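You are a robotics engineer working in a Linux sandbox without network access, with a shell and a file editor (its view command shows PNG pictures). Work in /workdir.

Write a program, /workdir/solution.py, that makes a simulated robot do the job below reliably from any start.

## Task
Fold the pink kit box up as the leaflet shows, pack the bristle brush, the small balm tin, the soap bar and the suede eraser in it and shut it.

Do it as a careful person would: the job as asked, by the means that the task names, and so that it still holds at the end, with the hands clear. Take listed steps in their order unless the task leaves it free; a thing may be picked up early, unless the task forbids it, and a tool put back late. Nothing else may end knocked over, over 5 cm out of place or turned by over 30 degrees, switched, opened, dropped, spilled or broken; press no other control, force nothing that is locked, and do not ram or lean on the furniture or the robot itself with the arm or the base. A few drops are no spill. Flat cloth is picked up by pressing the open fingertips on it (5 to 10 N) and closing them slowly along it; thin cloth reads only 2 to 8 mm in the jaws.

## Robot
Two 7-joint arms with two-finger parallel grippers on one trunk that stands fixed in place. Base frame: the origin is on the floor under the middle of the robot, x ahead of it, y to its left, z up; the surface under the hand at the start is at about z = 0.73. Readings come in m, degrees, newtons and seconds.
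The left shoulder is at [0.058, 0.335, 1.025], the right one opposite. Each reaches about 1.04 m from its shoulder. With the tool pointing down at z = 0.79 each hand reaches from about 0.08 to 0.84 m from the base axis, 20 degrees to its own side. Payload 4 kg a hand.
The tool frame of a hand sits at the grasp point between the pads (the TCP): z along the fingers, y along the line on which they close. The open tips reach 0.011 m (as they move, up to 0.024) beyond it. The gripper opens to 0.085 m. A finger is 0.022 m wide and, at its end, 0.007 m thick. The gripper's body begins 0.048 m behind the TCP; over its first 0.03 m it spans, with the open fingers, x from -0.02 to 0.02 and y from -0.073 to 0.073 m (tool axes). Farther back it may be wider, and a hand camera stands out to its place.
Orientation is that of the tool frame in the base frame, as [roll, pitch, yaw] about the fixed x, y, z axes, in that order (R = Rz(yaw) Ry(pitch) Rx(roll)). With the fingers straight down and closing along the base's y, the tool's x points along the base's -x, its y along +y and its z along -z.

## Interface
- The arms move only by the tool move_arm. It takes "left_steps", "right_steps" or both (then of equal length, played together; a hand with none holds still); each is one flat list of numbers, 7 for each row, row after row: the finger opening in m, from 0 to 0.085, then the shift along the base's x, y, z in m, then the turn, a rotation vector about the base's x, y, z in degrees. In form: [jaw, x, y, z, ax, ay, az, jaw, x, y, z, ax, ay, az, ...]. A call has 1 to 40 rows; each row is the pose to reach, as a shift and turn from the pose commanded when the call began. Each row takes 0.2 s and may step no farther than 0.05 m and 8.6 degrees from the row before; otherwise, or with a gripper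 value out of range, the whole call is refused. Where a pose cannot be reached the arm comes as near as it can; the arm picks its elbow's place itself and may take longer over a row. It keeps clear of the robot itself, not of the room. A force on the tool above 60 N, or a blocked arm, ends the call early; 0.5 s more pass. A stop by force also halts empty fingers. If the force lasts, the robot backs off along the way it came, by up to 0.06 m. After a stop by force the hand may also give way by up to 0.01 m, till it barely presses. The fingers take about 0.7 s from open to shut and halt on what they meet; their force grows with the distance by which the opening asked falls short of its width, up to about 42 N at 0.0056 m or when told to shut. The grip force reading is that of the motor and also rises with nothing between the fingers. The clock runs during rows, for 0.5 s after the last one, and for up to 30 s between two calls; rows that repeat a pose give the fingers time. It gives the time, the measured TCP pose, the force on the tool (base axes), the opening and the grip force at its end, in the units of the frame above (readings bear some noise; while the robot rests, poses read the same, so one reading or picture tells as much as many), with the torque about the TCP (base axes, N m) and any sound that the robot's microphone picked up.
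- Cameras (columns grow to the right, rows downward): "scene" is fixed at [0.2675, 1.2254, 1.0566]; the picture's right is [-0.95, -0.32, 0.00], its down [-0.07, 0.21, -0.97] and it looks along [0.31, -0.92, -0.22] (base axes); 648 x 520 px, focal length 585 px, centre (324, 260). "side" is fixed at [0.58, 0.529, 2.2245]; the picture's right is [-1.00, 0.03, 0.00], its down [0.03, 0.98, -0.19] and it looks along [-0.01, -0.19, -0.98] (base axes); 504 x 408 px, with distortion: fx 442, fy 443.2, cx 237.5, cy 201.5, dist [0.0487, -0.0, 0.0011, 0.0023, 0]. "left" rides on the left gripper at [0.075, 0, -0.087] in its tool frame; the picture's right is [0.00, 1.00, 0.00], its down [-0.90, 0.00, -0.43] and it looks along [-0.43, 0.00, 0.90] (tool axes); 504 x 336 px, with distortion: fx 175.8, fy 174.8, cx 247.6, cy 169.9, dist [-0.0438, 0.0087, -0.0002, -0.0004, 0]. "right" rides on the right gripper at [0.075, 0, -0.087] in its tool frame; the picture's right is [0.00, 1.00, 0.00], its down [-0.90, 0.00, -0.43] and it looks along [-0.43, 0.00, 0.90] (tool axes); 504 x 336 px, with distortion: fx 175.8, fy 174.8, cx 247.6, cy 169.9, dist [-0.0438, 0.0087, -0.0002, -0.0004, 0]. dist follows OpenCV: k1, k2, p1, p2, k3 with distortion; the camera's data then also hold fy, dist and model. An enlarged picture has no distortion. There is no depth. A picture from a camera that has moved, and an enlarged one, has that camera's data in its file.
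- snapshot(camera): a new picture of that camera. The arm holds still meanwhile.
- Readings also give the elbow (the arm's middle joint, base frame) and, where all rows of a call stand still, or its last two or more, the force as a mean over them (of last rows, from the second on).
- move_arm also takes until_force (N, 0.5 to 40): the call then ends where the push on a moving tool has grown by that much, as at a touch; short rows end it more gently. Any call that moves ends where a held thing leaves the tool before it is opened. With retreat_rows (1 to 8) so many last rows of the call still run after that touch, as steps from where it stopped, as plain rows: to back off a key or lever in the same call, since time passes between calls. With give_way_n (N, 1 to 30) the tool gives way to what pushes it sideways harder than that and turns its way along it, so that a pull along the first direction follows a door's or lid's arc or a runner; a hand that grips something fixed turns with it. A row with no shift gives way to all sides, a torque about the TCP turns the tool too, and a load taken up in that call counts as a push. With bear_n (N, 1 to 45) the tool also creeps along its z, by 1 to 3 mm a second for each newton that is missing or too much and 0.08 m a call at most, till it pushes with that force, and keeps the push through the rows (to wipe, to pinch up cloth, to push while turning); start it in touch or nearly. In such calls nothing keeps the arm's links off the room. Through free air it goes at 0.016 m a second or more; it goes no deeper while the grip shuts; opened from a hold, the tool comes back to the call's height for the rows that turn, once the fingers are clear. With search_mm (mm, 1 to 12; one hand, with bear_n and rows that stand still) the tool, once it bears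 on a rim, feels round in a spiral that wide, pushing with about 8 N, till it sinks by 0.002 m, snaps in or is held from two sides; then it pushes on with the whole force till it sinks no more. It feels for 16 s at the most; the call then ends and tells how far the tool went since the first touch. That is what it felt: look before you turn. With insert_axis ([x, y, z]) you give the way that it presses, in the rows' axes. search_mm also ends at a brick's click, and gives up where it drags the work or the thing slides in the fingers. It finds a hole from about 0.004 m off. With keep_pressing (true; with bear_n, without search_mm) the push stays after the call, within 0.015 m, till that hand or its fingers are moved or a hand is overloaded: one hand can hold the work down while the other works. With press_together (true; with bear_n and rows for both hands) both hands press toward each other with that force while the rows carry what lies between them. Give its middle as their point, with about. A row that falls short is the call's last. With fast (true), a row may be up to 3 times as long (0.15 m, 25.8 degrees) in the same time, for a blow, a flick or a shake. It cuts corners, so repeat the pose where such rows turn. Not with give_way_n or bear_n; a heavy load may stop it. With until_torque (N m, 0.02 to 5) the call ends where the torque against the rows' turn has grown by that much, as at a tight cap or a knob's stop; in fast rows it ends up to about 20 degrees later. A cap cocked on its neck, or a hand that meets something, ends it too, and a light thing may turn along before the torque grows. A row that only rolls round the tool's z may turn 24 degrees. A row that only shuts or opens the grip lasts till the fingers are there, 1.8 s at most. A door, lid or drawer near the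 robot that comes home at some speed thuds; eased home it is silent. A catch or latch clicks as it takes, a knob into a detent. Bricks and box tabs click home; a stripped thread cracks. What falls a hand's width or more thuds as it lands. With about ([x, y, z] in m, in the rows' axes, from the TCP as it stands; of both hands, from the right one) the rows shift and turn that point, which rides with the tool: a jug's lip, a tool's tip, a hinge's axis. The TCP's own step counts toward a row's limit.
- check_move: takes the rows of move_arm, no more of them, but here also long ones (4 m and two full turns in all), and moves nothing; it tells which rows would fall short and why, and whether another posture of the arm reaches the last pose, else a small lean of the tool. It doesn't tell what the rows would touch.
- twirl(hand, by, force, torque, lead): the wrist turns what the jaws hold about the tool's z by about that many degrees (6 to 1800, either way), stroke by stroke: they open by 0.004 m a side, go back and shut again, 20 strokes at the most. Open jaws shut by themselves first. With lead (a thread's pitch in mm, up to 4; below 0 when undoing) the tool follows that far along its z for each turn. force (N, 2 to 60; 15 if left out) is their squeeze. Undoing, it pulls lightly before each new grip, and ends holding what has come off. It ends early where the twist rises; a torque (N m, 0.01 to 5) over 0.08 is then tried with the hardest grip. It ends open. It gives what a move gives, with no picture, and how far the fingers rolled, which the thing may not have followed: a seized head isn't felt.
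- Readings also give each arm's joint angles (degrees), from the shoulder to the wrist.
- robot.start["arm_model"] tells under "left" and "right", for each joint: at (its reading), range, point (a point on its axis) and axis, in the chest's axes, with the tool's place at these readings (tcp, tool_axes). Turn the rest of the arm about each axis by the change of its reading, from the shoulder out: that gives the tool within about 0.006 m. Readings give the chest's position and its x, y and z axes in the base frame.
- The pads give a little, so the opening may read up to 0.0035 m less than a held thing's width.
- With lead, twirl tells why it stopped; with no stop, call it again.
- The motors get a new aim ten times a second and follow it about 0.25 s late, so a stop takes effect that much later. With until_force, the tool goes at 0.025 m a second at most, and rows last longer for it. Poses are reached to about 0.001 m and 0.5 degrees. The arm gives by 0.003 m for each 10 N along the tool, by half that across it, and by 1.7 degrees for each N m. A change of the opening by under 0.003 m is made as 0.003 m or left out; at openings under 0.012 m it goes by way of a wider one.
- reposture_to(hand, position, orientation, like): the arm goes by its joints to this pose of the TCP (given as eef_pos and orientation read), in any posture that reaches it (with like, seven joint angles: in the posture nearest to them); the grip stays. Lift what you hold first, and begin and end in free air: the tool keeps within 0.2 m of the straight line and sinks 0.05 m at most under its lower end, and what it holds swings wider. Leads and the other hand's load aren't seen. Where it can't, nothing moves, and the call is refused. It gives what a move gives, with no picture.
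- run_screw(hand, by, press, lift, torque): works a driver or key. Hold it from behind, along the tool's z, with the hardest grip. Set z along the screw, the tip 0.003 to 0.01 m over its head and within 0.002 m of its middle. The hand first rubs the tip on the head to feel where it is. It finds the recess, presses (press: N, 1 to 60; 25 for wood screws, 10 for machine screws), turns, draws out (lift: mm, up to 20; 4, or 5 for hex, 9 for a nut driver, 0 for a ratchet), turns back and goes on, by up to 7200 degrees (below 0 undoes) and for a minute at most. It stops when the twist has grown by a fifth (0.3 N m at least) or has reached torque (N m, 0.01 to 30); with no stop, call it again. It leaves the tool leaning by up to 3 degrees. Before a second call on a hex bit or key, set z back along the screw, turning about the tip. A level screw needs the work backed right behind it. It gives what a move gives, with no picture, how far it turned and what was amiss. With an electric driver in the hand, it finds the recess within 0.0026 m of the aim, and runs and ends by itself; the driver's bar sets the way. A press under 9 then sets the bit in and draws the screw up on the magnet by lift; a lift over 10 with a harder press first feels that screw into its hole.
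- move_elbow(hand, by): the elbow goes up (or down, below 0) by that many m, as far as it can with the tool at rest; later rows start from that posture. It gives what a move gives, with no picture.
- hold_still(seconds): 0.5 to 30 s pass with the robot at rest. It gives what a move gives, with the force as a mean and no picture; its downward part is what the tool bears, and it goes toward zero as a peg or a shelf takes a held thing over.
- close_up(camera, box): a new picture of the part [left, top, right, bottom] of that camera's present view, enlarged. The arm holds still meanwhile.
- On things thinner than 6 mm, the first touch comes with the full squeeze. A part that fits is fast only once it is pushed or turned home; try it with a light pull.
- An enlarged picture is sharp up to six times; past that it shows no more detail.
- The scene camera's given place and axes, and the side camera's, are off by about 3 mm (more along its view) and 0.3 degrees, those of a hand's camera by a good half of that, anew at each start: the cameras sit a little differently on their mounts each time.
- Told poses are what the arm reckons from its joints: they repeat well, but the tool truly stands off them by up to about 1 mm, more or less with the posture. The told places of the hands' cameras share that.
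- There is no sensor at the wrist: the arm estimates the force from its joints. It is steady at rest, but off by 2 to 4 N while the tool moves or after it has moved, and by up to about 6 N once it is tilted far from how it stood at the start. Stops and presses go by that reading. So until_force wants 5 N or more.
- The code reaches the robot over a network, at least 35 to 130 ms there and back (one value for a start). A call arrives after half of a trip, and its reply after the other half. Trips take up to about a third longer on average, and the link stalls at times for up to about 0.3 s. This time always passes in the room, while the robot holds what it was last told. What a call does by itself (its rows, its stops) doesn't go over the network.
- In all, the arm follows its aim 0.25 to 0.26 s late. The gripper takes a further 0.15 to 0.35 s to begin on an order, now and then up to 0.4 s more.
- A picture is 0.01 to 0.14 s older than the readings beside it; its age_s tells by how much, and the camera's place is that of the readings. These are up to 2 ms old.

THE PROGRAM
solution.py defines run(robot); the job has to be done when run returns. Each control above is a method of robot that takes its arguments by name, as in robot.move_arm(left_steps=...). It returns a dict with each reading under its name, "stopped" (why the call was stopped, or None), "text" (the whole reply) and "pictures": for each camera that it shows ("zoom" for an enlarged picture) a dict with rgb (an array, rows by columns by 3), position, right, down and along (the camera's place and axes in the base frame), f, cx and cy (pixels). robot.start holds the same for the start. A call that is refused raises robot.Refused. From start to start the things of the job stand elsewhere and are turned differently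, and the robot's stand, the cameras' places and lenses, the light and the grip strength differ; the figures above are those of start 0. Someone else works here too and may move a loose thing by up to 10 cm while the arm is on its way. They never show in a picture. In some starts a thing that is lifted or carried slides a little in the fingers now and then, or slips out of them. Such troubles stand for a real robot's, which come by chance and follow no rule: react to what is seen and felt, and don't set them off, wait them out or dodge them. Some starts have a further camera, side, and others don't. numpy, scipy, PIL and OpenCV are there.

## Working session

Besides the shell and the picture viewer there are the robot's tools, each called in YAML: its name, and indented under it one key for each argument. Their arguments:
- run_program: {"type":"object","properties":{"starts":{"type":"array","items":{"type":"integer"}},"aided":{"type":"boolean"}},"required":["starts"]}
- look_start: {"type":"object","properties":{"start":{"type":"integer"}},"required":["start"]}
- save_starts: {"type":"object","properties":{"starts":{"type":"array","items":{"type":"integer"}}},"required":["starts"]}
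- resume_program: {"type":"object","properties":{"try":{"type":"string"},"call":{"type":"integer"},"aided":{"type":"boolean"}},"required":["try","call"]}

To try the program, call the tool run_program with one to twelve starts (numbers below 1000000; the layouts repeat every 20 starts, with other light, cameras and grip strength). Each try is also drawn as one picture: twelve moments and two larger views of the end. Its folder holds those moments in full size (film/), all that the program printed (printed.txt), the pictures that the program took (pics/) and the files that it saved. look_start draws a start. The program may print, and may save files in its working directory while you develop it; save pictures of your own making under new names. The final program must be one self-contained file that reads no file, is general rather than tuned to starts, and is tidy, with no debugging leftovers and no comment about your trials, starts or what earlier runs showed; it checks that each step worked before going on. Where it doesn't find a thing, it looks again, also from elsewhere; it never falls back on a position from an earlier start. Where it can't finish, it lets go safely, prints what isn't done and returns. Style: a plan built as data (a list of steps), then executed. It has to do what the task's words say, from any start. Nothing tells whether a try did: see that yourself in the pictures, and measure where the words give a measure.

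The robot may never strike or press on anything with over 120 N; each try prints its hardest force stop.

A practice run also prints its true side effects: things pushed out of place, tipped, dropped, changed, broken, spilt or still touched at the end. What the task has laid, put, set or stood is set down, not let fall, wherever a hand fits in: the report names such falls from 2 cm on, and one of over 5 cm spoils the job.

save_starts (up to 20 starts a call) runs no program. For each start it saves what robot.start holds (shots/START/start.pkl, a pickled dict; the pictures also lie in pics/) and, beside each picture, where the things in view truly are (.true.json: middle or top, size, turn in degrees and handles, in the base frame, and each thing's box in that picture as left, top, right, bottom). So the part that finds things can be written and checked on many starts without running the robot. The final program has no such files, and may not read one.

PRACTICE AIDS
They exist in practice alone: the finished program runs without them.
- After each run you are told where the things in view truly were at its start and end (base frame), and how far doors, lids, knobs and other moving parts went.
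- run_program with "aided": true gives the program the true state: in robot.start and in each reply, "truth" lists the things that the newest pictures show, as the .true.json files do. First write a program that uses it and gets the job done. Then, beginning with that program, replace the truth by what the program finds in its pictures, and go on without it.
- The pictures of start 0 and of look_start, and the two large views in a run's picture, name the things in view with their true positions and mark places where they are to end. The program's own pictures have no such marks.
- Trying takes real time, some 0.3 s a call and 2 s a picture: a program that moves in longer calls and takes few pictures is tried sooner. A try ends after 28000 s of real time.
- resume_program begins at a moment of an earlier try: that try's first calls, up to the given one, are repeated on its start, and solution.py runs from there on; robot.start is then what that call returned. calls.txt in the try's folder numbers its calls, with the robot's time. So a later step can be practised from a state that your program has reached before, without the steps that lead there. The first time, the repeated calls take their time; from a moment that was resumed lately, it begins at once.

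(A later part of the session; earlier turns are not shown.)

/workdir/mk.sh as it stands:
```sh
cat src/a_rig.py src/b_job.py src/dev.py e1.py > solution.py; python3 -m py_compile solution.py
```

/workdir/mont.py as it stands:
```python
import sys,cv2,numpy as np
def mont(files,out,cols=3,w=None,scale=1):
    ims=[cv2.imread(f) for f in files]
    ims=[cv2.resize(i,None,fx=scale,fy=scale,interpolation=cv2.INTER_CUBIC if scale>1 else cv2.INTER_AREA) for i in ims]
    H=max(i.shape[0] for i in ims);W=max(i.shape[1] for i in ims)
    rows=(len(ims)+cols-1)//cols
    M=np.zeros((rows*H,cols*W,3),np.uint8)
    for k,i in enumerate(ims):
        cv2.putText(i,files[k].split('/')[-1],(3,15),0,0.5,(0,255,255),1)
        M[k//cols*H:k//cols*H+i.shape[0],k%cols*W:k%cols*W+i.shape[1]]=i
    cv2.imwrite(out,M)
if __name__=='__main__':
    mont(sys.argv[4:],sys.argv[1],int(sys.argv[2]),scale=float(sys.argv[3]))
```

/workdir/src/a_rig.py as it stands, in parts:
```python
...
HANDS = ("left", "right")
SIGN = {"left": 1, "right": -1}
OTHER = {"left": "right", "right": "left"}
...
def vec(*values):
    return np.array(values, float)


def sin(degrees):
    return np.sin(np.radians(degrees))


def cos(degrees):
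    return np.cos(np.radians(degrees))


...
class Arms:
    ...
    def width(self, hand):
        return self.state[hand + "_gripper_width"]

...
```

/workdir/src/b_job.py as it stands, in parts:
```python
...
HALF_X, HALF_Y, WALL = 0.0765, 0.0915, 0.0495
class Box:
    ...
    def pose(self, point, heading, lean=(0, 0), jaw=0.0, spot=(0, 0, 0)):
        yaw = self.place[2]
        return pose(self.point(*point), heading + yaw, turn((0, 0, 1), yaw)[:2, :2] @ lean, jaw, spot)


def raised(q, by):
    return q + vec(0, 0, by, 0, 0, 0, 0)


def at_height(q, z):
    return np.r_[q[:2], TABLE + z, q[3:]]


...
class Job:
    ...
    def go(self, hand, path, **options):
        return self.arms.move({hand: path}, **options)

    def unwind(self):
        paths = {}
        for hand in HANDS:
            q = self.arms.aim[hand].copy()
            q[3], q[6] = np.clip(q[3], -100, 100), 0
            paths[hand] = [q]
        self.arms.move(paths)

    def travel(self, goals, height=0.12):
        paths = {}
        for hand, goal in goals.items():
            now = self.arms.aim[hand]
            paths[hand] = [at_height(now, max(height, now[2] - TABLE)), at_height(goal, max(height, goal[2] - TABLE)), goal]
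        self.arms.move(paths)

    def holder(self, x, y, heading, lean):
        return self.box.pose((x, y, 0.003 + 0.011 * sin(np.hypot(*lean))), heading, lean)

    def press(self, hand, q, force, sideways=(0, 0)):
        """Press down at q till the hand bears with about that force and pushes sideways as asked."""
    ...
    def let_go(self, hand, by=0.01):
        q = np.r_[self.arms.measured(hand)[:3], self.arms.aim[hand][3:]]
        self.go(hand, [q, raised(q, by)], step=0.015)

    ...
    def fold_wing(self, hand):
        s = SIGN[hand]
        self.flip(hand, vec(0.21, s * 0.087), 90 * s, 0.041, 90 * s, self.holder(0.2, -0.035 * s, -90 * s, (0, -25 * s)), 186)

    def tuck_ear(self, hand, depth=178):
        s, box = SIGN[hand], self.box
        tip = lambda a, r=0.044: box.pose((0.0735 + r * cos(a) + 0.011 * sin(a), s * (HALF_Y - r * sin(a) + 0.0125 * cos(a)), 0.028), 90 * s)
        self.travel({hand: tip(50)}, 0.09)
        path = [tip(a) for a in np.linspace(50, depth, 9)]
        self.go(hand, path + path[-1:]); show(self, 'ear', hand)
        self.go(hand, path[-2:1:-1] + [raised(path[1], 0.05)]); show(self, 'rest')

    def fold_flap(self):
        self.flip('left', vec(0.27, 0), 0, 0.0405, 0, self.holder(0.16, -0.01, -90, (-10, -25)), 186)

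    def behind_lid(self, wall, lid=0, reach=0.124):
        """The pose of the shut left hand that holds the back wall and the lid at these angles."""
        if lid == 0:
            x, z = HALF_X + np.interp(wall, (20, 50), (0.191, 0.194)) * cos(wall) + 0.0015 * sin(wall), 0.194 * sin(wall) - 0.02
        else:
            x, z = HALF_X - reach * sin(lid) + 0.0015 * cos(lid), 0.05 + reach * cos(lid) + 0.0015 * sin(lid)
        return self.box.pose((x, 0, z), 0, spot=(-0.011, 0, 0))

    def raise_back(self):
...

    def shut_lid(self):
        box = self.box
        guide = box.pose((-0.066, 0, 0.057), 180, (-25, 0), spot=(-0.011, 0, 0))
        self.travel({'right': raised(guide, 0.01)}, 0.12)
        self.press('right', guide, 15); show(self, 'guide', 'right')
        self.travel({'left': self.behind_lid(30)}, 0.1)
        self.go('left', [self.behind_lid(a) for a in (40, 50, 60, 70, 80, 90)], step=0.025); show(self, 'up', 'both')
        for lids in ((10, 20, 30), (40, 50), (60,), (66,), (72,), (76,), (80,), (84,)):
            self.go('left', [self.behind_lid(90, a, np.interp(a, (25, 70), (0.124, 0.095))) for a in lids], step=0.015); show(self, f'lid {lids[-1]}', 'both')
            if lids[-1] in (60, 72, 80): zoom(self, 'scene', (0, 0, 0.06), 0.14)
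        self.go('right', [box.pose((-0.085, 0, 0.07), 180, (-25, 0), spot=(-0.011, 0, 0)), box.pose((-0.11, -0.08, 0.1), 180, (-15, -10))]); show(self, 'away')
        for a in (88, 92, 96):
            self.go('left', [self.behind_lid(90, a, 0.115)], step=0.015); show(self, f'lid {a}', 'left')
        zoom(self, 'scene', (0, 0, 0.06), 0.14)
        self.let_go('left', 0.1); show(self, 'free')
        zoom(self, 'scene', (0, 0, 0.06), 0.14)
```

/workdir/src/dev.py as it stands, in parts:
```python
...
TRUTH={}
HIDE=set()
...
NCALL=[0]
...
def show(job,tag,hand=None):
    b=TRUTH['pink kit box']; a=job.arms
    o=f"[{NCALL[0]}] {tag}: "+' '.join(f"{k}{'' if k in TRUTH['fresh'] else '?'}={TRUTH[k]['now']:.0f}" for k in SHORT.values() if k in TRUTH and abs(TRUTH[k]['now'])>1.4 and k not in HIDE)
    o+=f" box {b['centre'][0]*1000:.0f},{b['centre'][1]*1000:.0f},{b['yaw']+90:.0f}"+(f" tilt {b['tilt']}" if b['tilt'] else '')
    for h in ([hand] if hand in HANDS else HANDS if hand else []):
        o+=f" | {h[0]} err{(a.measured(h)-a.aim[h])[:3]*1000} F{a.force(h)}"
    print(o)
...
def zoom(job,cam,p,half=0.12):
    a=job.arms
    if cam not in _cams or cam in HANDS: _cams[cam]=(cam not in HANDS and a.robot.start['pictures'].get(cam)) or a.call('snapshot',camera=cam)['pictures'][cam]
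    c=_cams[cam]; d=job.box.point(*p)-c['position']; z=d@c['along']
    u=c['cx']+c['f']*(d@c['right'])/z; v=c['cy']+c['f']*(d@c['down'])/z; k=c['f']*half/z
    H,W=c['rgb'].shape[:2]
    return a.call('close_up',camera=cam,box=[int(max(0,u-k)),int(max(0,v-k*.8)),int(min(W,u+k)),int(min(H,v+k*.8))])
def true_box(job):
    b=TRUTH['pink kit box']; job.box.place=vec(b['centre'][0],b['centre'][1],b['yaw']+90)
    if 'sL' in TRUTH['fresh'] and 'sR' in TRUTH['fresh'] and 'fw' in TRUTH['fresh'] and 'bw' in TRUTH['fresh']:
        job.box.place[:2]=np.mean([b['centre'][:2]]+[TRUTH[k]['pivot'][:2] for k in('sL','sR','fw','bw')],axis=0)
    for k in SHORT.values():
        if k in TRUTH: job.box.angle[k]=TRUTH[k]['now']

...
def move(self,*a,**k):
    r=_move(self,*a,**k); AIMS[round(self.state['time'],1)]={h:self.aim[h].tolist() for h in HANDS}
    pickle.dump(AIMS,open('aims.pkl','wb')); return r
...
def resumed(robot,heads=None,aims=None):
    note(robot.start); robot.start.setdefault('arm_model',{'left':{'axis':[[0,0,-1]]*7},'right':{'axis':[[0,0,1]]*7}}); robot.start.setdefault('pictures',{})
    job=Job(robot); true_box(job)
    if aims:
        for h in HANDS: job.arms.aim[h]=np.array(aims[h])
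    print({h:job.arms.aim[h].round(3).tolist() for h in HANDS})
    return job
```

resume_program:
  try: "030_start19"
  call: 158
  aided: true

```text
start 19: the program ran to its end; ended at 324 s after 43 calls; force stops 0; side effects: ck box lid is still touched; picture: runs/032_start19/film.png
truly, at the start (base frame, m): pink kit box middle [0.435, 0.155, 0.731], turned -90.0 degrees; bristle brush middle [0.505, -0.16, 0.749], turned -90.0 degrees; pink kit box inside top [0.437, 0.155, 0.733], turned -90.0 degrees; small balm tin middle [0.43, -0.095, 0.748], turned -90.0 degrees; soap bar middle [0.425, -0.188, 0.748], turned -86.0 degrees; suede eraser middle [0.352, -0.13, 0.747], turned -95.0 degrees; goods board middle [0.43, -0.14, 0.734], turned -90.0 degrees; pink kit box front wall middle [0.334, 0.155, 0.731], turned to -0.0 degrees (shut 90.0, open 0.0); pink kit box back wall middle [0.537, 0.155, 0.731], turned to -0.0 degrees (shut 90.0, open 0.0); pink kit box right side middle [0.435, 0.039, 0.731], turned to 0.0 degrees (shut 90.0, open 0.0); pink kit box left side middle [0.435, 0.271, 0.731], turned to 0.0 degrees (shut 90.0, open 0.0); pink kit box wall top middle [0.306, 0.155, 0.731], turned to -0.0 degrees (shut 90.0, open 0.0); pink kit box right back ear middle [0.536, 0.039, 0.731], turned to 0.0 degrees (shut 90.0, open 0.0); pink kit box right front ear middle [0.333, 0.039, 0.731], turned to -0.0 degrees (shut 90.0, open 0.0); pink kit box inner wall middle [0.279, 0.155, 0.731], turned to 0.0 degrees (shut 90.0, open 0.0); pink kit box left front ear middle [0.333, 0.271, 0.731], turned to -0.0 degrees (shut 90.0, open 0.0)
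truly, at the end (base frame, m): pink kit box middle [0.416, 0.162, 0.731], turned -88.0 degrees; bristle brush middle [0.505, -0.16, 0.749], turned -90.0 degrees; pink kit box inside top [0.418, 0.162, 0.733], turned -88.0 degrees; small balm tin middle [0.43, -0.095, 0.748], turned -90.0 degrees; soap bar middle [0.425, -0.188, 0.748], turned -86.0 degrees; suede eraser middle [0.352, -0.13, 0.747], turned -95.0 degrees; pink kit box lid flap middle [0.386, 0.161, 0.863], turned to 91.1 degrees (shut 90.0, open 0.0); pink kit box lid middle [0.451, 0.163, 0.829], turned to 58.7 degrees (shut 90.0, open 0.0); pink kit box right front ear middle [0.345, 0.097, 0.756], turned to 89.6 degrees (shut 90.0, open 0.0); pink kit box wall top middle [0.343, 0.16, 0.781], turned to 87.2 degrees (shut 90.0, open 0.0); pink kit box right lid wing middle [0.439, 0.076, 0.817], turned to 90.9 degrees (shut 90.0, open 0.0); pink kit box left lid wing middle [0.434, 0.249, 0.817], turned to 90.9 degrees (shut 90.0, open 0.0); pink kit box front wall middle [0.34, 0.16, 0.756], turned to 89.4 degrees (shut 90.0, open 0.0); pink kit box inner wall middle [0.347, 0.16, 0.757], turned to 91.9 degrees (shut 90.0, open 0.0); pink kit box right side middle [0.419, 0.07, 0.756], turned to 89.5 degrees (shut 90.0, open 0.0); pink kit box left side middle [0.414, 0.253, 0.756], turned to 89.5 degrees (shut 90.0, open 0.0)
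truly, parts that move: pink kit box front wall turns from 90 (shut) to 0 (open) degrees: -0 at the start, -0 to 89.4 on the way, 89.4 at the end; pink kit box back wall turns from 90 (shut) to 0 (open) degrees: -0 at the start, -0.4 to 90.5 on the way, 89.8 at the end; pink kit box right side turns from 90 (shut) to 0 (open) degrees: 0 at the start, 0 to 89.5 on the way, 89.5 at the end; pink kit box left side turns from 90 (shut) to 0 (open) degrees: 0 at the start, 0 to 89.5 on the way, 89.5 at the end; pink kit box wall top turns from 90 (shut) to 0 (open) degrees: -0 at the start, -0 to 87.3 on the way, 87.2 at the end; pink kit box right back ear turns from 90 (shut) to 0 (open) degrees: 0 at the start, 0 to 90.4 on the way, 90.4 at the end; pink kit box right front ear turns from 90 (shut) to 0 (open) degrees: -0 at the start, -0 to 89.6 on the way, 89.6 at the end; pink kit box inner wall turns from 90 (shut) to 0 (open) degrees: 0 at the start, 0 to 92 on the way, 91.9 at the end
flap=90 box 437,162,1 | l err[-0.3 -0.2  0.9] F[1.  1.5 0.4]
[12] up 90: beL?=89 beR=90 bw=83 lid=10 wL=91 wR?=91 flap=90 box 437,162,1 | l err[-0.6 -0.9  0.7] F[3.  0.7 0.2]
[13] over: beL?=89 beR=90 bw=90 lid=20 wL=91 wR?=91 flap=90 box 436,162,1 tilt 1 | l err[5.1 1.2 5.1] F[10.7  3.8  7. ]
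[16] rest: beL?=89 beR=90 bw=36 lid=5 wL?=91 wR?=91 flap=89 box 436,162,1 | l err[-1.4  0.1  0.2] F[-1.1  1.4  0.8]
[17] free: beL?=89 beR=90 bw=36 lid=5 wL?=91 wR?=91 flap=89 box 436,162,1
[23] guide: beL?=89 beR?=90 bw?=36 lid=5 wL=91 wR=91 flap=89 box 436,162,1 | r err[2.4 2.7 9.6] F[ 0.  -0.9 13.3]
[25] up: beL?=89 beR?=90 bw?=36 lid=11 wL=91 wR=91 flap=89 box 436,162,1 tilt 1 | l err[-0.6  0.3  0.3] F[2.1 0.1 0.8] | r err[1.3 3.1 9.7] F[-0.8 -0.6 13. ]
[26] lid 30: beL?=89 beR?=90 bw?=36 lid=30 wL=91 wR=91 flap=89 box 436,162,1 | l err[-0.8 -0.4  0.7] F[1.4 0.7 1.7] | r err[1.8 3.1 9.6] F[-0.5 -0.3 13.2]
[27] lid 50: beL?=89 beR?=90 bw?=36 lid=50 wL=91 wR=91 flap=89 box 436,162,1 | l err[-1.2 -0.1  0.1] F[ 1.7 -0.9  2.1] | r err[2.  3.1 9.5] F[-0.3 -0.2 13.1]
[28] lid 60: beL?=89 beR?=90 bw=90 lid=60 wL=91 wR=91 flap=89 box 436,162,1 | l err[-1.3 -0.   0.3] F[0.4 0.3 1.8] | r err[2.  3.1 9.5] F[-0.2 -0.2 13.1]
[30] lid 66: beL?=89 beR?=90 bw=90 lid=65 wL=91 wR=91 flap=89 box 436,162,1 | l err[-0.2  0.1  1. ] F[1.9 1.1 0. ] | r err[1.9 3.1 9.5] F[-0.3 -0.2 13.2]
[31] lid 72: beL?=89 beR?=90 bw=90 lid=71 wL=91 wR=91 flap=99 box 436,162,1 | l err[-0.6 -0.1  1.2] F[3.  0.  3.7] | r err[1.6 2.9 9.6] F[-1.3 -0.7 13.1]
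[33] lid 76: beL?=89 beR?=90 bw=90 lid=75 wL=91 wR=91 flap=98 box 436,162,1 | l err[-0.1  0.1  1. ] F[ 0.7 -1.6  1.1] | r err[1.6 2.9 9.5] F[-0.9 -0.6 13.2]
[34] lid 80: beL?=89 beR?=90 bw=90 lid=79 wL=91 wR=91 flap=97 box 436,162,1 | l err[-0.5 -0.2  0.9] F[-0.3 -1.   2.5] | r err[1.6 2.9 9.5] F[-0.9 -0.7 13. ]
[36] lid 84: beL?=89 beR?=90 bw=90 lid=83 wL=91 wR=91 flap=96 box 436,162,1 | l err[-0.8  0.   0.5] F[ 0.4 -0.9  3.6] | r err[1.4 2.9 9.4] F[-1.  -0.6 12.9]
[37] away: beL?=89 beR?=90 bw=90 lid=84 wL=91 wR=91 flap=95 box 436,162,1
[38] lid 88: beL?=89 beR?=90 bw=90 lid=87 wL=91 wR=91 flap=93 box 417,162,2 | l err[-1.2  0.1  1. ] F[0.  1.8 2.9]
[39] lid 92: beL?=89 beR?=90 bw=90 lid=92 wL=91 wR=91 flap=91 box 417,162,2 | l err[-0.7 -0.3  1.5] F[0.6 1.  3.8]
[40] lid 96: beL?=89 beR?=90 bw=90 lid=93 wL=91 wR=91 flap=90 box 417,162,2 | l err[-0.8 -0.2  8. ] F[-2.6  4.1 20.2]
[42] free: beL?=89 beR?=90 bw?=90 lid=59 wL=91 wR=91 flap=91 box 416,162,2
```

```bash
cd /workdir && head -8 runs/032_start19/printed.txt | cut -c1-250; python3 mont.py v/a.png 3 0.9 runs/032_start19/pics/*zoom.png; tail -12 runs/032_start19/calls.txt
```

```text
{'left': [0.75, 0.167, 0.795, 0.999, 1.502, -0.074, 0.0], 'right': [0.594, 0.145, 0.767, -88.837, -9.419, -25.131, 0.0]}
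[6] pinch w=0.0028: beL?=89 beR=90 wL=91 wR=91 flap=90 box 437,162,1 | l err[-1.8  0.1  0.5] F[-2.6 -0.5  1.5] | r err[ 3.7  2.5 13.6] F[ 2.1 -0.2 18.3]
[7] lifted: beL?=89 beR=90 lid=11 wL=91 wR=91 flap=87 box 437,162,1 tilt 1 | l err[-1.7  0.4  1.4] F[-2.7  2.6 -1. ] | r err[ 3.8  2.6 14. ] F[ 1.7 -1.4 18.2]
[8] released: beL=89 beR=90 bw=10 wL?=91 wR?=91 flap=89 box 437,162,1 | l err[-1.2 -0.7  1. ] F[-3.4  1.5 -0.6] | r err[ 5.1  2.2 13. ] F[ 3.8 -0.9 17.2]
[9] behind: beL=89 beR=90 bw=10 wL?=91 wR?=91 flap=89 box 437,162,1 | l err[-1.2  0.   0.6] F[0.9 1.1 1.1]
[10] up 22: beL?=89 beR=90 bw?=10 lid=3 wL=91 wR=91 flap=90 box 437,162,1 | l err[-0.6 -0.2  0.8] F[2.8 0.6 1.5]
[11] up 40: beL?=89 beR=90 bw=33 lid=9 wL=91 wR?=91 flap=90 box 437,162,1 | l err[-0.3 -0.2  0.9] F[1.  1.5 0.4]
[12] up 90: beL?=89 beR=90 bw=83 lid=10 wL=91 wR?=91 flap=90 box 437,162,1 | l err[-0.6 -0.9  0.7] F[3.  0.7 0.2]
190 315.2 s close_up
191 316.0 s move_arm
192 316.7 s move_arm
193 316.8 s close_up
194 317.6 s move_arm
195 319.1 s move_arm
196 320.0 s move_arm
197 320.8 s move_arm
198 321.5 s move_arm
199 321.6 s close_up
200 323.7 s move_arm
201 323.8 s close_up
```

View /workdir/v/a.png

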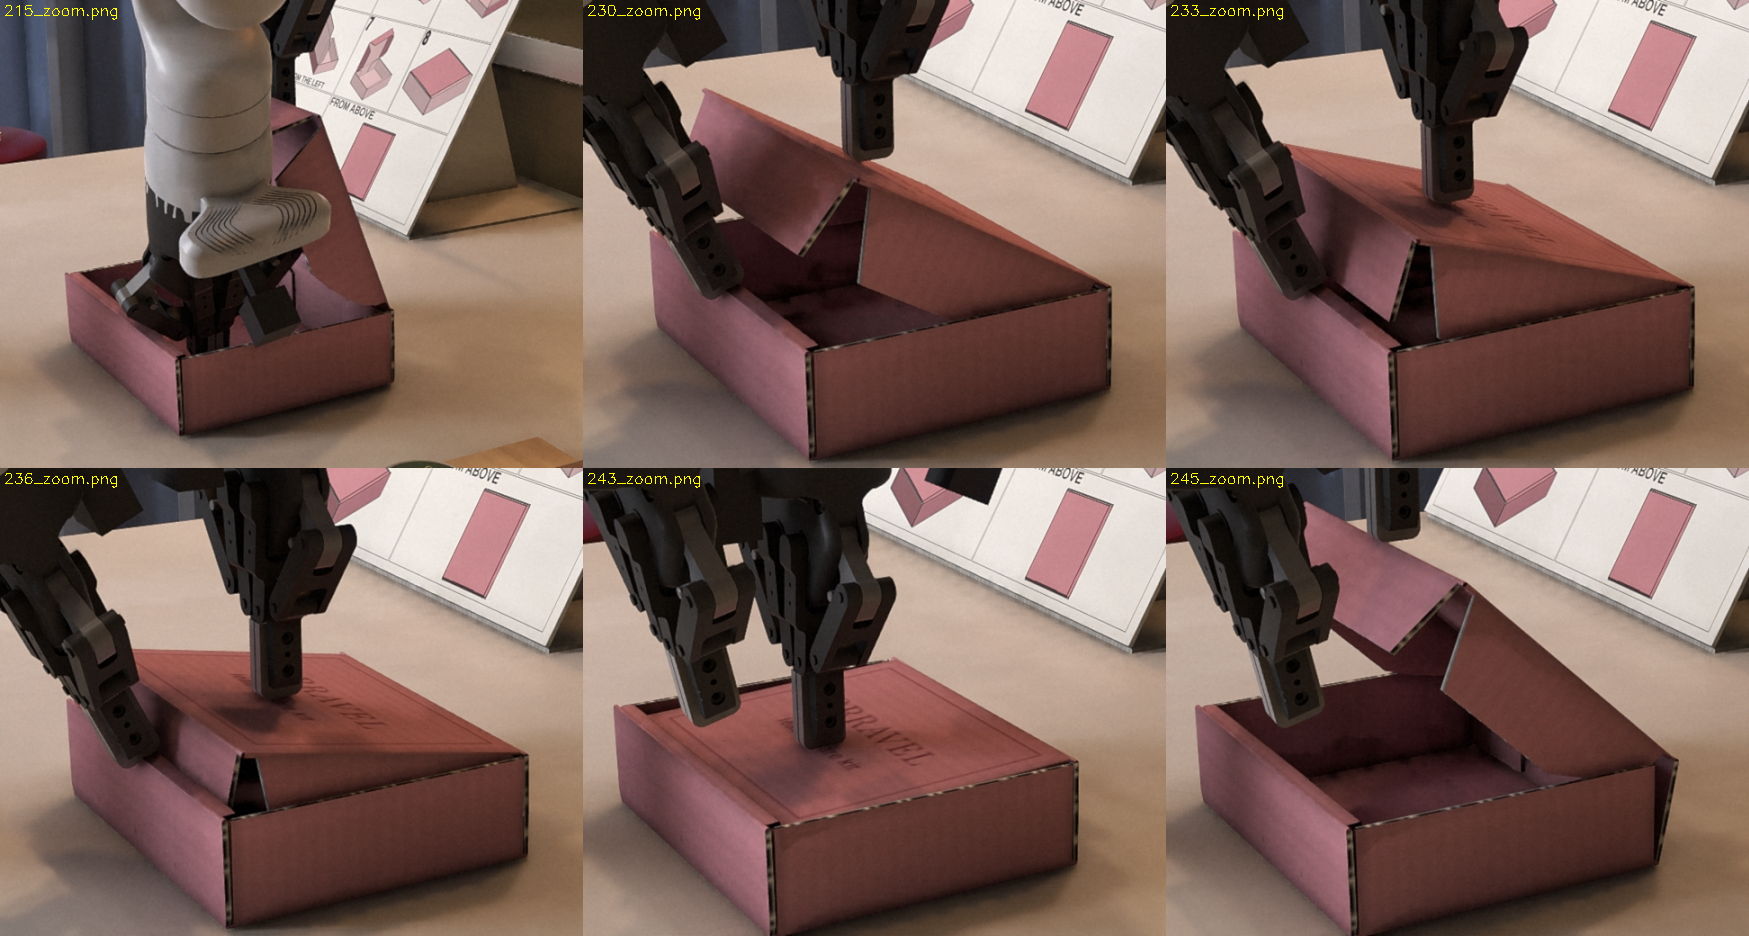

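```bash
cd /workdir && python3 - <<'E'
import json
t=json.load(open('shots/19/pics/000_side.true.json')) if __import__('os').path.exists('shots/19/pics/000_side.true.json') else None
import glob
print(glob.glob('shots/19/*'), glob.glob('shots/19/pics/*'))
f=glob.glob('shots/19/pics/*scene*true*')[0]
t=json.load(open(f))
t=t if isinstance(t,list) else t.get('things',t)
for x in t:
    if 'kit box' not in x['name'] or 'inside' in x['name']: print(x)
E
```

```text
['shots/19/start.pkl', 'shots/19/pics'] ['shots/19/pics/000_scene.png', 'shots/19/pics/000_left.json', 'shots/19/pics/000_left.png', 'shots/19/pics/000_side.true.json', 'shots/19/pics/000_scene.json', 'shots/19/pics/000_scene.true.json', 'shots/19/pics/000_right.true.json', 'shots/19/pics/000_right.png', 'shots/19/pics/000_left.true.json', 'shots/19/pics/000_side.json', 'shots/19/pics/000_right.json', 'shots/19/pics/000_side.png']
{'name': 'bristle brush', 'centre': [0.505, -0.16, 0.749], 'size': [0.082, 0.028, 0.021], 'yaw': -90.0, 'tilt': 0, 'foot_top_z': [0.739, 0.76], 'box': [438, 386, 509, 440]}
{'name': 'pink kit box inside', 'top': [0.437, 0.155, 0.733], 'size': [0.156, 0.116], 'yaw': -90.0}
{'name': 'small balm tin', 'centre': [0.43, -0.095, 0.748], 'size': [0.05, 0.05, 0.018], 'yaw': -90.0, 'tilt': 0, 'foot_top_z': [0.739, 0.757], 'box': [352, 386, 400, 423]}
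{'name': 'soap bar', 'centre': [0.425, -0.188, 0.748], 'size': [0.062, 0.04, 0.018], 'yaw': -86.0, 'tilt': 0, 'foot_top_z': [0.739, 0.757], 'box': [389, 420, 463, 475]}
{'name': 'suede eraser', 'centre': [0.352, -0.13, 0.747], 'size': [0.054, 0.028, 0.017], 'yaw': -95.0, 'tilt': 0, 'foot_top_z': [0.739, 0.756], 'box': [304, 416, 352, 462]}
{'name': 'goods board', 'centre': [0.43, -0.14, 0.734], 'size': [0.18, 0.22, 0.009], 'yaw': -90.0, 'tilt': 0, 'foot_top_z': [0.73, 0.739], 'box': [264, 375, 546, 520]}
```

```bash
cd /workdir && python3 - <<'E'
s=open('src/b_job.py').read()
s=s.replace("self.holder(0.2, -0.035 * s, -90 * s, (0, -25 * s)), 186)","self.holder(0.2, -0.035 * s, -90 * s, (0, -25 * s)), 98)")
i=s.index("    def shut_lid(self):")
s=s[:i]+'''    def pack(self, name, width, place, heading):
        box, arms = self.box, self.arms
        t = TRUTH[name]
        hand = 'right'
        at = vec(*t['centre'][:2], t['foot_top_z'][0] + 0.004)
        yaw = heading if 'tin' in name else t['yaw']
        take = lambda jaw: np.r_[pose(at, yaw, jaw=width)[:6], jaw]
        self.travel({hand: take(width + 0.02)}, 0.11)
        self.go(hand, [take(width - 0.005)] * 3); show(self, f'grip {name} w={arms.width(hand)*1000:.1f} g={arms.state[hand+"_grip_force"]}', hand)
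        put = lambda z, jaw: np.r_[box.pose((*place, z), heading, jaw=width)[:6], jaw]
        self.travel({hand: put(0.018, width - 0.005)}, 0.11)
        self.go(hand, [put(0.004, width - 0.005)], step=0.005, until_force=6); show(self, 'down', hand)
        q = arms.aim[hand].copy(); q[6] = width + 0.01
        self.go(hand, [q, q, q, at_height(q, 0.11)])

    def straddle(self, hand, lid, depth=0.0, lift=0.0):
        """One fingertip lies on the lid, the other beside its wing, `depth` inside the wing's upright place."""
        s, jaw, slope = SIGN[hand], 0.066, 90 - lid
        x, z = HALF_X - 0.118 * cos(slope), 0.05 + 0.118 * sin(slope) + 0.0015 / cos(slope)
        return self.box.pose((x + 0.011, s * (0.0885 - depth), z - jaw * sin(35) + lift), 0, (0, 35 * s), jaw, (0, -s * jaw / 2, 0))

    def lower_lid(self):
        box = self.box
        self.guide()
        self.travel({'left': self.behind_lid(30)}, 0.1)
        self.go('left', [self.behind_lid(a) for a in (40, 50, 60, 70, 80, 90)] + [self.behind_lid(90, a) for a in (10, 20, 30, 38, 44, 41)], step=0.025); show(self, 'up', 'both')
        self.let_go('right'); show(self, 'let go')
        self.go('right', [box.pose((-0.1, -0.16, 0.1), 90, (-10, -25)), self.straddle('right', 41, -0.075, 0.01), self.straddle('right', 41, -0.035, 0.006), self.straddle('right', 41, -0.035)]); show(self, 'right on', 'both')
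        zoom(self, 'scene', (0, 0, 0.08), 0.16)
        self.go('left', [raised(self.arms.aim['left'], 0.02), self.straddle('left', 41, -0.035, 0.04), self.straddle('left', 41, -0.035)]); show(self, 'left on', 'both')
        zoom(self, 'scene', (0, 0, 0.08), 0.16)
        both = lambda *ways: self.arms.move({h: [self.straddle(h, *w) for w in ways] for h in HANDS}, step=0.01)
        both((41, 0.0)); show(self, 'squeeze', 'both')
        both((41, 0.006)); show(self, 'squeeze', 'both')
        zoom(self, 'scene', (0, 0, 0.08), 0.16)
        for a in (48, 55, 62, 67):
            both((a, 0.006)); show(self, f'lid {a}', 'both')
        zoom(self, 'scene', (0, 0, 0.08), 0.16)
        both((67, -0.015)); show(self, 'ease', 'both')
        both((67, -0.015, 0.04)); show(self, 'lift', 'both')
        zoom(self, 'scene', (0, 0, 0.08), 0.16)

    def guide(self):
        guide = self.box.pose((-0.066, 0, 0.057), 180, (-25, 0), spot=(-0.011, 0, 0))
        self.travel({'right': raised(guide, 0.01)}, 0.12)
        self.press('right', guide, 15); show(self, 'guide', 'right')

    def shut_lid(self):
        box = self.box
        self.guide()
        self.travel({'left': self.behind_lid(90, 55, 0.095)}, 0.16)
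        for lids in ((66,), (72,), (78,), (84,)):
            self.go('left', [self.behind_lid(90, a, 0.095) for a in lids], step=0.015); show(self, f'lid {lids[-1]}', 'both')
        self.go('right', [box.pose((-0.085, 0, 0.07), 180, (-25, 0), spot=(-0.011, 0, 0)), box.pose((-0.11, -0.08, 0.1), 180, (-15, -10))]); show(self, 'away')
        for a in (88, 92, 96):
            self.go('left', [self.behind_lid(90, a, 0.095)], step=0.015); show(self, f'lid {a}', 'left')
        self.let_go('left', 0.1); show(self, 'free')
        zoom(self, 'scene', (0, 0, 0.06), 0.14)
'''
open('src/b_job.py','w').write(s)
E
cat > e1.py <<'E'
def run(robot):
    HIDE.update('feL feR fw top in sL sR'.split())
    job=resumed(robot); job.unwind()
    for h in ('right','left'):
        job.fold_wing(h); job.tuck_ear(h); job.let_go(OTHER[h]); true_box(job)
    job.fold_flap(); job.let_go('right'); true_box(job)
    job.raise_back(); true_box(job)
    job.travel({'left':job.box.pose((0.1,0.2,0.2),0)})
    for n,w,p,h in (('bristle brush',.028,(.03,.038),-90),('small balm tin',.05,(-.022,.038),0),('soap bar',.04,(.026,-.04),-90),('suede eraser',.028,(-.027,-.04),-90)):
        job.pack(n,w,p,h)
    true_box(job); print('PACKED',NCALL)
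    zoom(job, 'scene', (0, 0, 0.06), 0.14)
    job.lower_lid(); true_box(job)
    job.shut_lid()
E
sh mk.sh
```

```text
(no output)
```

resume_program:
  try: "029_start19"
  call: 104
  aided: true

```text
start 19: the program ran to its end; ended at 393 s after 128 calls; force stops 0; side effects: none; picture: runs/033_start19/film.png
truly, at the start (base frame, m): pink kit box middle [0.435, 0.155, 0.731], turned -90.0 degrees; bristle brush middle [0.505, -0.16, 0.749], turned -90.0 degrees; pink kit box inside top [0.437, 0.155, 0.733], turned -90.0 degrees; small balm tin middle [0.43, -0.095, 0.748], turned -90.0 degrees; soap bar middle [0.425, -0.188, 0.748], turned -86.0 degrees; suede eraser middle [0.352, -0.13, 0.747], turned -95.0 degrees; goods board middle [0.43, -0.14, 0.734], turned -90.0 degrees; pink kit box front wall middle [0.334, 0.155, 0.731], turned to -0.0 degrees (shut 90.0, open 0.0); pink kit box back wall middle [0.537, 0.155, 0.731], turned to -0.0 degrees (shut 90.0, open 0.0); pink kit box right side middle [0.435, 0.039, 0.731], turned to 0.0 degrees (shut 90.0, open 0.0); pink kit box left side middle [0.435, 0.271, 0.731], turned to 0.0 degrees (shut 90.0, open 0.0); pink kit box wall top middle [0.306, 0.155, 0.731], turned to -0.0 degrees (shut 90.0, open 0.0); pink kit box right back ear middle [0.536, 0.039, 0.731], turned to 0.0 degrees (shut 90.0, open 0.0); pink kit box right front ear middle [0.333, 0.039, 0.731], turned to -0.0 degrees (shut 90.0, open 0.0); pink kit box inner wall middle [0.279, 0.155, 0.731], turned to 0.0 degrees (shut 90.0, open 0.0); pink kit box left front ear middle [0.333, 0.271, 0.731], turned to -0.0 degrees (shut 90.0, open 0.0)
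truly, at the end (base frame, m): pink kit box middle [0.426, 0.152, 0.731], turned -90.0 degrees; bristle brush middle [0.48, 0.164, 0.762], turned -105.0 degrees; pink kit box inside top [0.428, 0.152, 0.733], turned -90.0 degrees; small balm tin middle [0.43, 0.172, 0.742], turned -104.0 degrees; soap bar middle [0.458, 0.096, 0.742], turned -104.0 degrees; suede eraser middle [0.406, 0.106, 0.741], turned -103.0 degrees; pink kit box right front ear middle [0.352, 0.09, 0.756], turned to 89.6 degrees (shut 90.0, open 0.0); pink kit box wall top middle [0.353, 0.152, 0.781], turned to 87.0 degrees (shut 90.0, open 0.0); pink kit box front wall middle [0.35, 0.152, 0.756], turned to 89.4 degrees (shut 90.0, open 0.0); pink kit box inner wall middle [0.357, 0.152, 0.757], turned to 92.1 degrees (shut 90.0, open 0.0); pink kit box right side middle [0.426, 0.06, 0.756], turned to 89.1 degrees (shut 90.0, open 0.0); pink kit box left side middle [0.427, 0.243, 0.756], turned to 91.4 degrees (shut 90.0, open 0.0); pink kit box right back ear middle [0.499, 0.087, 0.756], turned to 89.0 degrees (shut 90.0, open 0.0); pink kit box left back ear middle [0.502, 0.214, 0.755], turned to 86.7 degrees (shut 90.0, open 0.0); pink kit box back wall middle [0.526, 0.151, 0.741], turned to 22.0 degrees (shut 90.0, open 0.0); pink kit box lid middle [0.614, 0.15, 0.779], turned to 2.3 degrees (shut 90.0, open 0.0)
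truly, parts that move: pink kit box front wall turns from 90 (shut) to 0 (open) degrees: -0 at the start, -0 to 89.6 on the way, 89.4 at the end; pink kit box back wall turns from 90 (shut) to 0 (open) degrees: -0 at the start, -1.2 to 90.5 on the way, 22 at the end; pink kit box right side turns from 90 (shut) to 0 (open) degrees: 0 at the start, 0 to 90 on the way, 89.1 at the end; pink kit box left side turns from 90 (shut) to 0 (open) degrees: 0 at the start, 0 to 91.6 on the way, 91.4 at the end; pink kit box wall top turns from 90 (shut) to 0 (open) degrees: -0 at the start, -0 to 87.2 on the way, 87 at the end; pink kit box right back ear turns from 90 (shut) to 0 (open) degrees: 0 at the start, 0 to 172 on the way, 89 at the end; pink kit box right front ear turns from 90 (shut) to 0 (open) degrees: -0 at the start, -0 to 89.8 on the way, 89.6 at the end; pink kit box inner wall turns from 90 (shut) to 0 (open) degrees: 0 at the start, 0 to 92.1 on the way, 92.1 at the end
=89 bw=22 lid?=2 wL?=46 wR=46 flap?=98 box 426,152,0 | l err[0.1 0.2 0.6] F[-1.6  0.7  2.2] | r err[ 0.2 -0.5 -0.5] F[-0.1  0.5 -1.5]
[103] squeeze: beL=87 beR=89 bw=22 lid?=2 wL?=46 wR=46 flap?=98 box 426,152,0 | l err[ 0.  -0.2  0.2] F[-2.8 -0.4  2.3] | r err[-0.3 -0.6 -0.2] F[-0.6  0.2 -1. ]
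[105] lid 48: beL=87 beR=89 bw=22 lid?=2 wL?=46 wR=46 flap?=98 box 426,152,0 | l err[ 0.3 -0.   1. ] F[-0.5 -0.7  3.1] | r err[ 0.1 -0.3 -0.3] F[-1.8  0.3 -0.9]
[106] lid 55: beL=87 beR=89 bw=22 lid?=2 wL?=46 wR=46 flap?=98 box 426,152,0 | l err[0.1 0.8 0.7] F[-0.2 -0.3  2.8] | r err[-0.6 -0.4 -0.1] F[-0.3  0.8  0.7]
[107] lid 62: beL=87 beR=89 bw=22 lid?=2 wL?=46 wR=46 flap?=98 box 426,152,0 | l err[-0.3  0.4  0.6] F[-1.2  0.8  2.6] | r err[-0.3 -0.1 -0.3] F[ 0.6  0.4 -0.2]
[108] lid 67: beL=87 beR=89 bw=22 lid?=2 wL?=46 wR=46 flap?=98 box 426,152,0 | l err[0.2 0.7 0.3] F[-1.7  1.4  2.5] | r err[ 0.4 -0.3 -0.1] F[-1.2 -0.1 -0.7]
[110] ease: beL=87 beR=89 bw=22 lid?=2 wL?=46 wR=46 flap?=98 box 426,152,0 | l err[-0.4  0.3  0.9] F[-0.2  0.6  2. ] | r err[-0.1  0.2  0.1] F[-2.3  0.  -0.5]
[111] lift: beL=87 beR=89 bw=22 lid?=2 wL?=46 wR=46 flap?=98 box 426,152,0 | l err[-0.4 -0.1  0.9] F[-1.1  0.8  2.1] | r err[-0.1 -0.8 -0. ] F[-2.4 -0.1 -1.6]
[117] guide: beL=87 beR=89 bw=22 lid?=2 wL=46 wR?=46 flap?=98 box 426,152,0 | r err[-0.3  2.7 10.2] F[ 0.   0.3 16.4]
[119] lid 66: beL=87 beR=89 bw=22 lid=2 wL?=46 wR?=46 flap?=98 box 426,152,0 | l err[-0.   0.   0.8] F[-0.8 -0.2  0.2] | r err[-0.2  2.7 10.2] F[-1.1  0.6 16.3]
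[120] lid 72: beL=87 beR=89 bw=22 lid=2 wL?=46 wR?=46 flap?=98 box 426,152,0 | l err[-0.2 -0.3  1.3] F[-0.9 -0.3  1.3] | r err[-0.2  2.7 10.2] F[-0.9  0.7 16.2]
[121] lid 78: beL=87 beR=89 bw=22 lid=2 wL?=46 wR?=46 flap?=98 box 426,152,0 | l err[-0.6 -0.2  0.3] F[-0.3 -0.5  0.9] | r err[-0.2  2.7 10.2] F[-1.   0.8 16.3]
[122] lid 84: beL=87 beR=89 bw=22 lid=2 wL?=46 wR?=46 flap?=98 box 426,152,0 | l err[-0.2  0.5  0.7] F[0.7 0.7 1.5] | r err[-0.2  2.7 10.2] F[-1.1  0.7 16.4]
[123] away: beL=87 beR=89 bw=22 lid=2 wL?=46 wR?=46 flap?=98 box 426,152,0
[124] lid 88: beL=87 beR=89 bw=22 lid=2 wL?=46 wR?=46 flap?=98 box 426,152,0 | l err[0.1 0.4 0.5] F[1.2 0.4 1.1]
[125] lid 92: beL=87 beR=89 bw=22 lid=2 wL?=46 wR?=46 flap?=98 box 426,152,0 | l err[0.3 0.4 0.7] F[0.2 0.8 1. ]
[126] lid 96: beL=87 beR=89 bw=22 lid=2 wL?=46 wR?=46 flap?=98 box 426,152,0 | l err[0.1 0.4 0.6] F[1.1 0.9 0. ]
[127] free: beL=87 beR=89 bw=22 lid=2 wL?=46 wR?=46 flap?=98 box 426,152,0
```

```bash
cd /workdir; cat runs/033_start19/printed.txt | cut -c1-230 | sed -n '1,200p' | grep -v -E "^\[(1[0-2][0-9])\]" | tail -52; python3 mont.py v/a.png 3 0.8 $(ls runs/033_start19/pics/*zoom.png | head -4)
```

```text
{'left': [0.52, 0.153, 0.819, -0.009, -0.8, 1.3, 0.085], 'right': [0.364, 0.157, 0.834, -90.879, 0.011, -12.102, 0.0]}
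[10] edge lag=23.0 shift=[-3.2  0.5]: beL=71 beR=73 box 435,160,1 | l err[ 8.5  7.4 23.7] F[-3.4 10.4 36.2] | r err[  4.1 -23.    0.7] F[ -4.2 -27.2   8.9]
[11] up: beL=71 beR=73 wR=38 box 436,160,1 | r err[  4.2 -18.7   4.4] F[ -0.9 -21.9  10.6]
[12] flip: beL=71 beR=73 wR=15 box 436,160,1 | r err[-0.2 -0.3 -1. ] F[-2.4  0.6  0. ]
[14] over: beL=71 beR=73 wR=96 box 436,160,1 | r err[-0.4 -2.4 -1.8] F[-1.8 -4.9 -0.3]
[15] rest: beL=71 beR=73 wR=47 box 436,160,1 | r err[-0.4  0.4  0. ] F[0.3 0.9 0.1]
[17] ear: beL=71 beR=172 wR?=47 box 436,159,1 | r err[0.2 2.6 0.9] F[ 3.1  5.1 -1.5]
[18] rest: beL=71 beR=90 wR=47 box 436,159,1
[28] edge lag=24.4 shift=[-0.4  0.5]: beL=71 beR=90 wR=47 box 437,160,1 | l err[-0.7 24.4  1.1] F[ 0.5 26.4  5.5] | r err[11.9 -0.3 33.6] F[  0.1 -10.1  34. ]
[29] up: beL=71 beR=90 wL=37 wR=47 box 437,160,1 | l err[-0.7 20.   4.6] F[-3.  21.   9.1]
[30] flip: beL=71 beR=90 wL=14 wR=47 box 437,160,1 | l err[-0.8 -0.4 -0.3] F[0.3 1.3 1.3]
[32] over: beL=71 beR=90 wL=94 wR=47 box 437,160,1 | l err[-1.2  2.9 -0.6] F[-0.9  3.4  0.7]
[33] rest: beL=71 beR=90 wL=46 wR=47 box 437,160,1 | l err[-0.5  0.4 -0.6] F[ 0.1 -1.2  1.6]
[35] ear: beL=172 beR=90 wL?=46 wR=47 box 437,161,1 | l err[ 0.8 -2.9 -0.5] F[ 3.1 -5.2 -1.2]
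[36] rest: beL=89 beR=90 wL=46 wR=47 box 437,161,1
   NOTE 38 left hand out of reach, approached as far as the arm can: row 15 (row 15: joint 4 at its end (1 is at the shoulder); short by 0.007 m and 2.0 degrees)
[45] edge lag=14.3 shift=[-1.7  0.6]: beL=89 beR=90 wL=46 wR=47 flap=12 box 437,162,1 | l err[14.2  2.   9.8] F[27.5  0.1  2.5] | r err[ 1.9  9.  31.9] F[-11.4  -2.5  38.4]
[46] up: beL=89 beR=90 wL=46 wR=47 flap=49 box 437,162,1 | l err[ 7.9  1.9 10.9] F[13.8  0.2 10. ]
[47] flip: beL=89 beR=90 wL=46 wR=47 flap=21 box 437,162,1 | l err[-1.1 -0.6  1. ] F[2.3 0.8 1.3]
[49] over: beL=89 beR=90 wL=46 wR=47 flap=172 box 437,162,1 | l err[-0.3 -0.1  7. ] F[0.3 4.3 9.8]
[50] rest: beL=89 beR=90 wL=46 wR=47 flap=91 box 437,162,1 | l err[-0.4  0.1  0.4] F[0.2 1.6 0.6]
[57] pinch w=0.0032: beL?=89 beR=90 wL=46 wR=47 flap=89 box 437,161,1 | l err[-1.9 -0.7  0.3] F[-1.6  0.3  1.4] | r err[ 3.   2.2 13.6] F[ 1.9 -0.6 17.9]
[58] lifted: beL?=89 beR=90 bw=39 lid=10 wL?=46 wR=47 flap=87 box 437,161,1 tilt 1 | l err[-0.9 -0.2  0.8] F[-2.4 -0.9 -1.7] | r err[ 3.6  2.6 13.9] F[ 1.7 -1.1 18.9]
[59] released: beL=89 beR=90 bw=10 wL?=46 wR?=47 flap=89 box 437,161,1 | l err[-0.6  0.1  0.2] F[0.7 0.2 0.8] | r err[ 4.7  2.2 13.2] F[ 4.   0.3 18. ]
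[60] behind: beL=89 beR=90 bw=10 wL?=46 wR?=47 flap=89 box 437,161,1 | l err[-0.2  0.   1.1] F[ 1.5  1.  -0.1]
[61] up 22: beL=89 beR=90 bw=20 lid=3 wL?=46 wR?=47 flap=89 box 437,161,1 | l err[ 0.7 -1.   2.4] F[ 3.6 -0.8  1.2]
[62] up 40: beL=89 beR=90 bw=33 lid=9 wL?=46 wR?=47 flap=89 box 437,161,1 | l err[ 1.  -0.4  1.6] F[ 1.6 -0.6  1.1]
[63] up 90: beL?=89 beR=90 bw=83 lid=10 wL?=46 wR=47 flap=89 box 437,161,1 | l err[ 0.   0.  -0.2] F[ 0.8 -0.9 -0.3]
[64] over: beL?=89 beR=90 bw=90 lid=20 wL?=46 wR=47 flap=88 box 436,162,2 tilt 1 | l err[5.5 0.7 4.6] F[9.6 0.7 4.7]
[67] rest: beL?=89 beR=90 bw=36 lid=5 wL?=46 wR?=47 flap=88 box 436,162,2 | l err[-0.3 -0.4  1.4] F[0.9 0.7 2. ]
[68] free: beL?=89 beR=90 bw=36 lid=5 wL?=46 wR?=47 flap=88 box 435,161,2
[71] grip bristle brush w=28.0 g=17.5: beL=89 beR?=90 bw=36 lid=5 wL=46 wR=46 flap=88 box 413,175,17 | r err[-0.4  0.   0.8] F[-1.5  0.8 -0.6]
[73] down: beL=88 beR=90 bw=35 lid=5 wL=46 wR?=46 flap?=88 box 414,180,17 | r err[0. 0. 0.] F[-2.3  0.2 -0.1]
[76] grip small balm tin w=50.4 g=18.0: beL=88 beR=90 bw=35 lid=5 wL=46 wR?=46 flap=88 box 414,180,17 | r err[-0.1  0.2  0.2] F[-0.7  0.3 -0.7]
[78] down: beL=88 beR=90 bw=35 lid?=5 wL=46 wR?=46 flap?=88 box 414,180,17 | r err[0.5 0.8 3.4] F[-1.3  0.7  4.4]
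[81] grip soap bar w=40.0 g=17.6: beL=88 beR?=90 bw=35 lid=5 wL=46 wR=46 flap=88 box 414,180,17 | r err[0.  0.  0.1] F[-0.3  0.6  2.4]
[83] down: beL=88 beR=90 bw=34 lid?=5 wL=46 wR=46 flap?=88 box 417,169,15 | r err[0. 0. 0.] F[-1.8 -1.1  0.8]
[86] grip suede eraser w=28.0 g=17.6: beL=88 beR?=89 bw=34 lid=5 wL=46 wR?=46 flap=88 box 417,169,15 | r err[ 0.1 -0.8 -0.2] F[-1.3 -0.7  0. ]
[88] down: beL=88 beR=89 bw=34 lid?=5 wL=46 wR?=46 flap?=88 box 417,169,15 | r err[0. 0. 0.] F[-0.2 -0.1 -0.8]
PACKED [89]
[94] guide: beL=88 beR=89 bw?=34 lid?=5 wL=46 wR?=46 flap=88 box 417,169,15 | r err[1.3 0.8 8.5] F[ 0.   0.5 13.4]
[96] up: beL=87 beR=89 bw=22 lid=2 wL?=46 wR?=46 flap?=98 box 426,152,0 | l err[ 0.1 -0.3  0.8] F[-0.4  2.1 -0.4] | r err[0.3 0.4 5.2] F[-0.2  0.9  7.7]
[97] let go: beL=87 beR=89 bw=22 lid=2 wL?=46 wR?=46 flap?=98 box 426,152,0
[98] right on: beL=87 beR=89 bw=22 lid?=2 wL?=46 wR=46 flap?=98 box 426,152,0 | l err[0.1 0.  0.5] F[0.4 2.3 0.3] | r err[ 0.4 -0.1 -0.4] F[-0.8 -0.5 -0.8]
```

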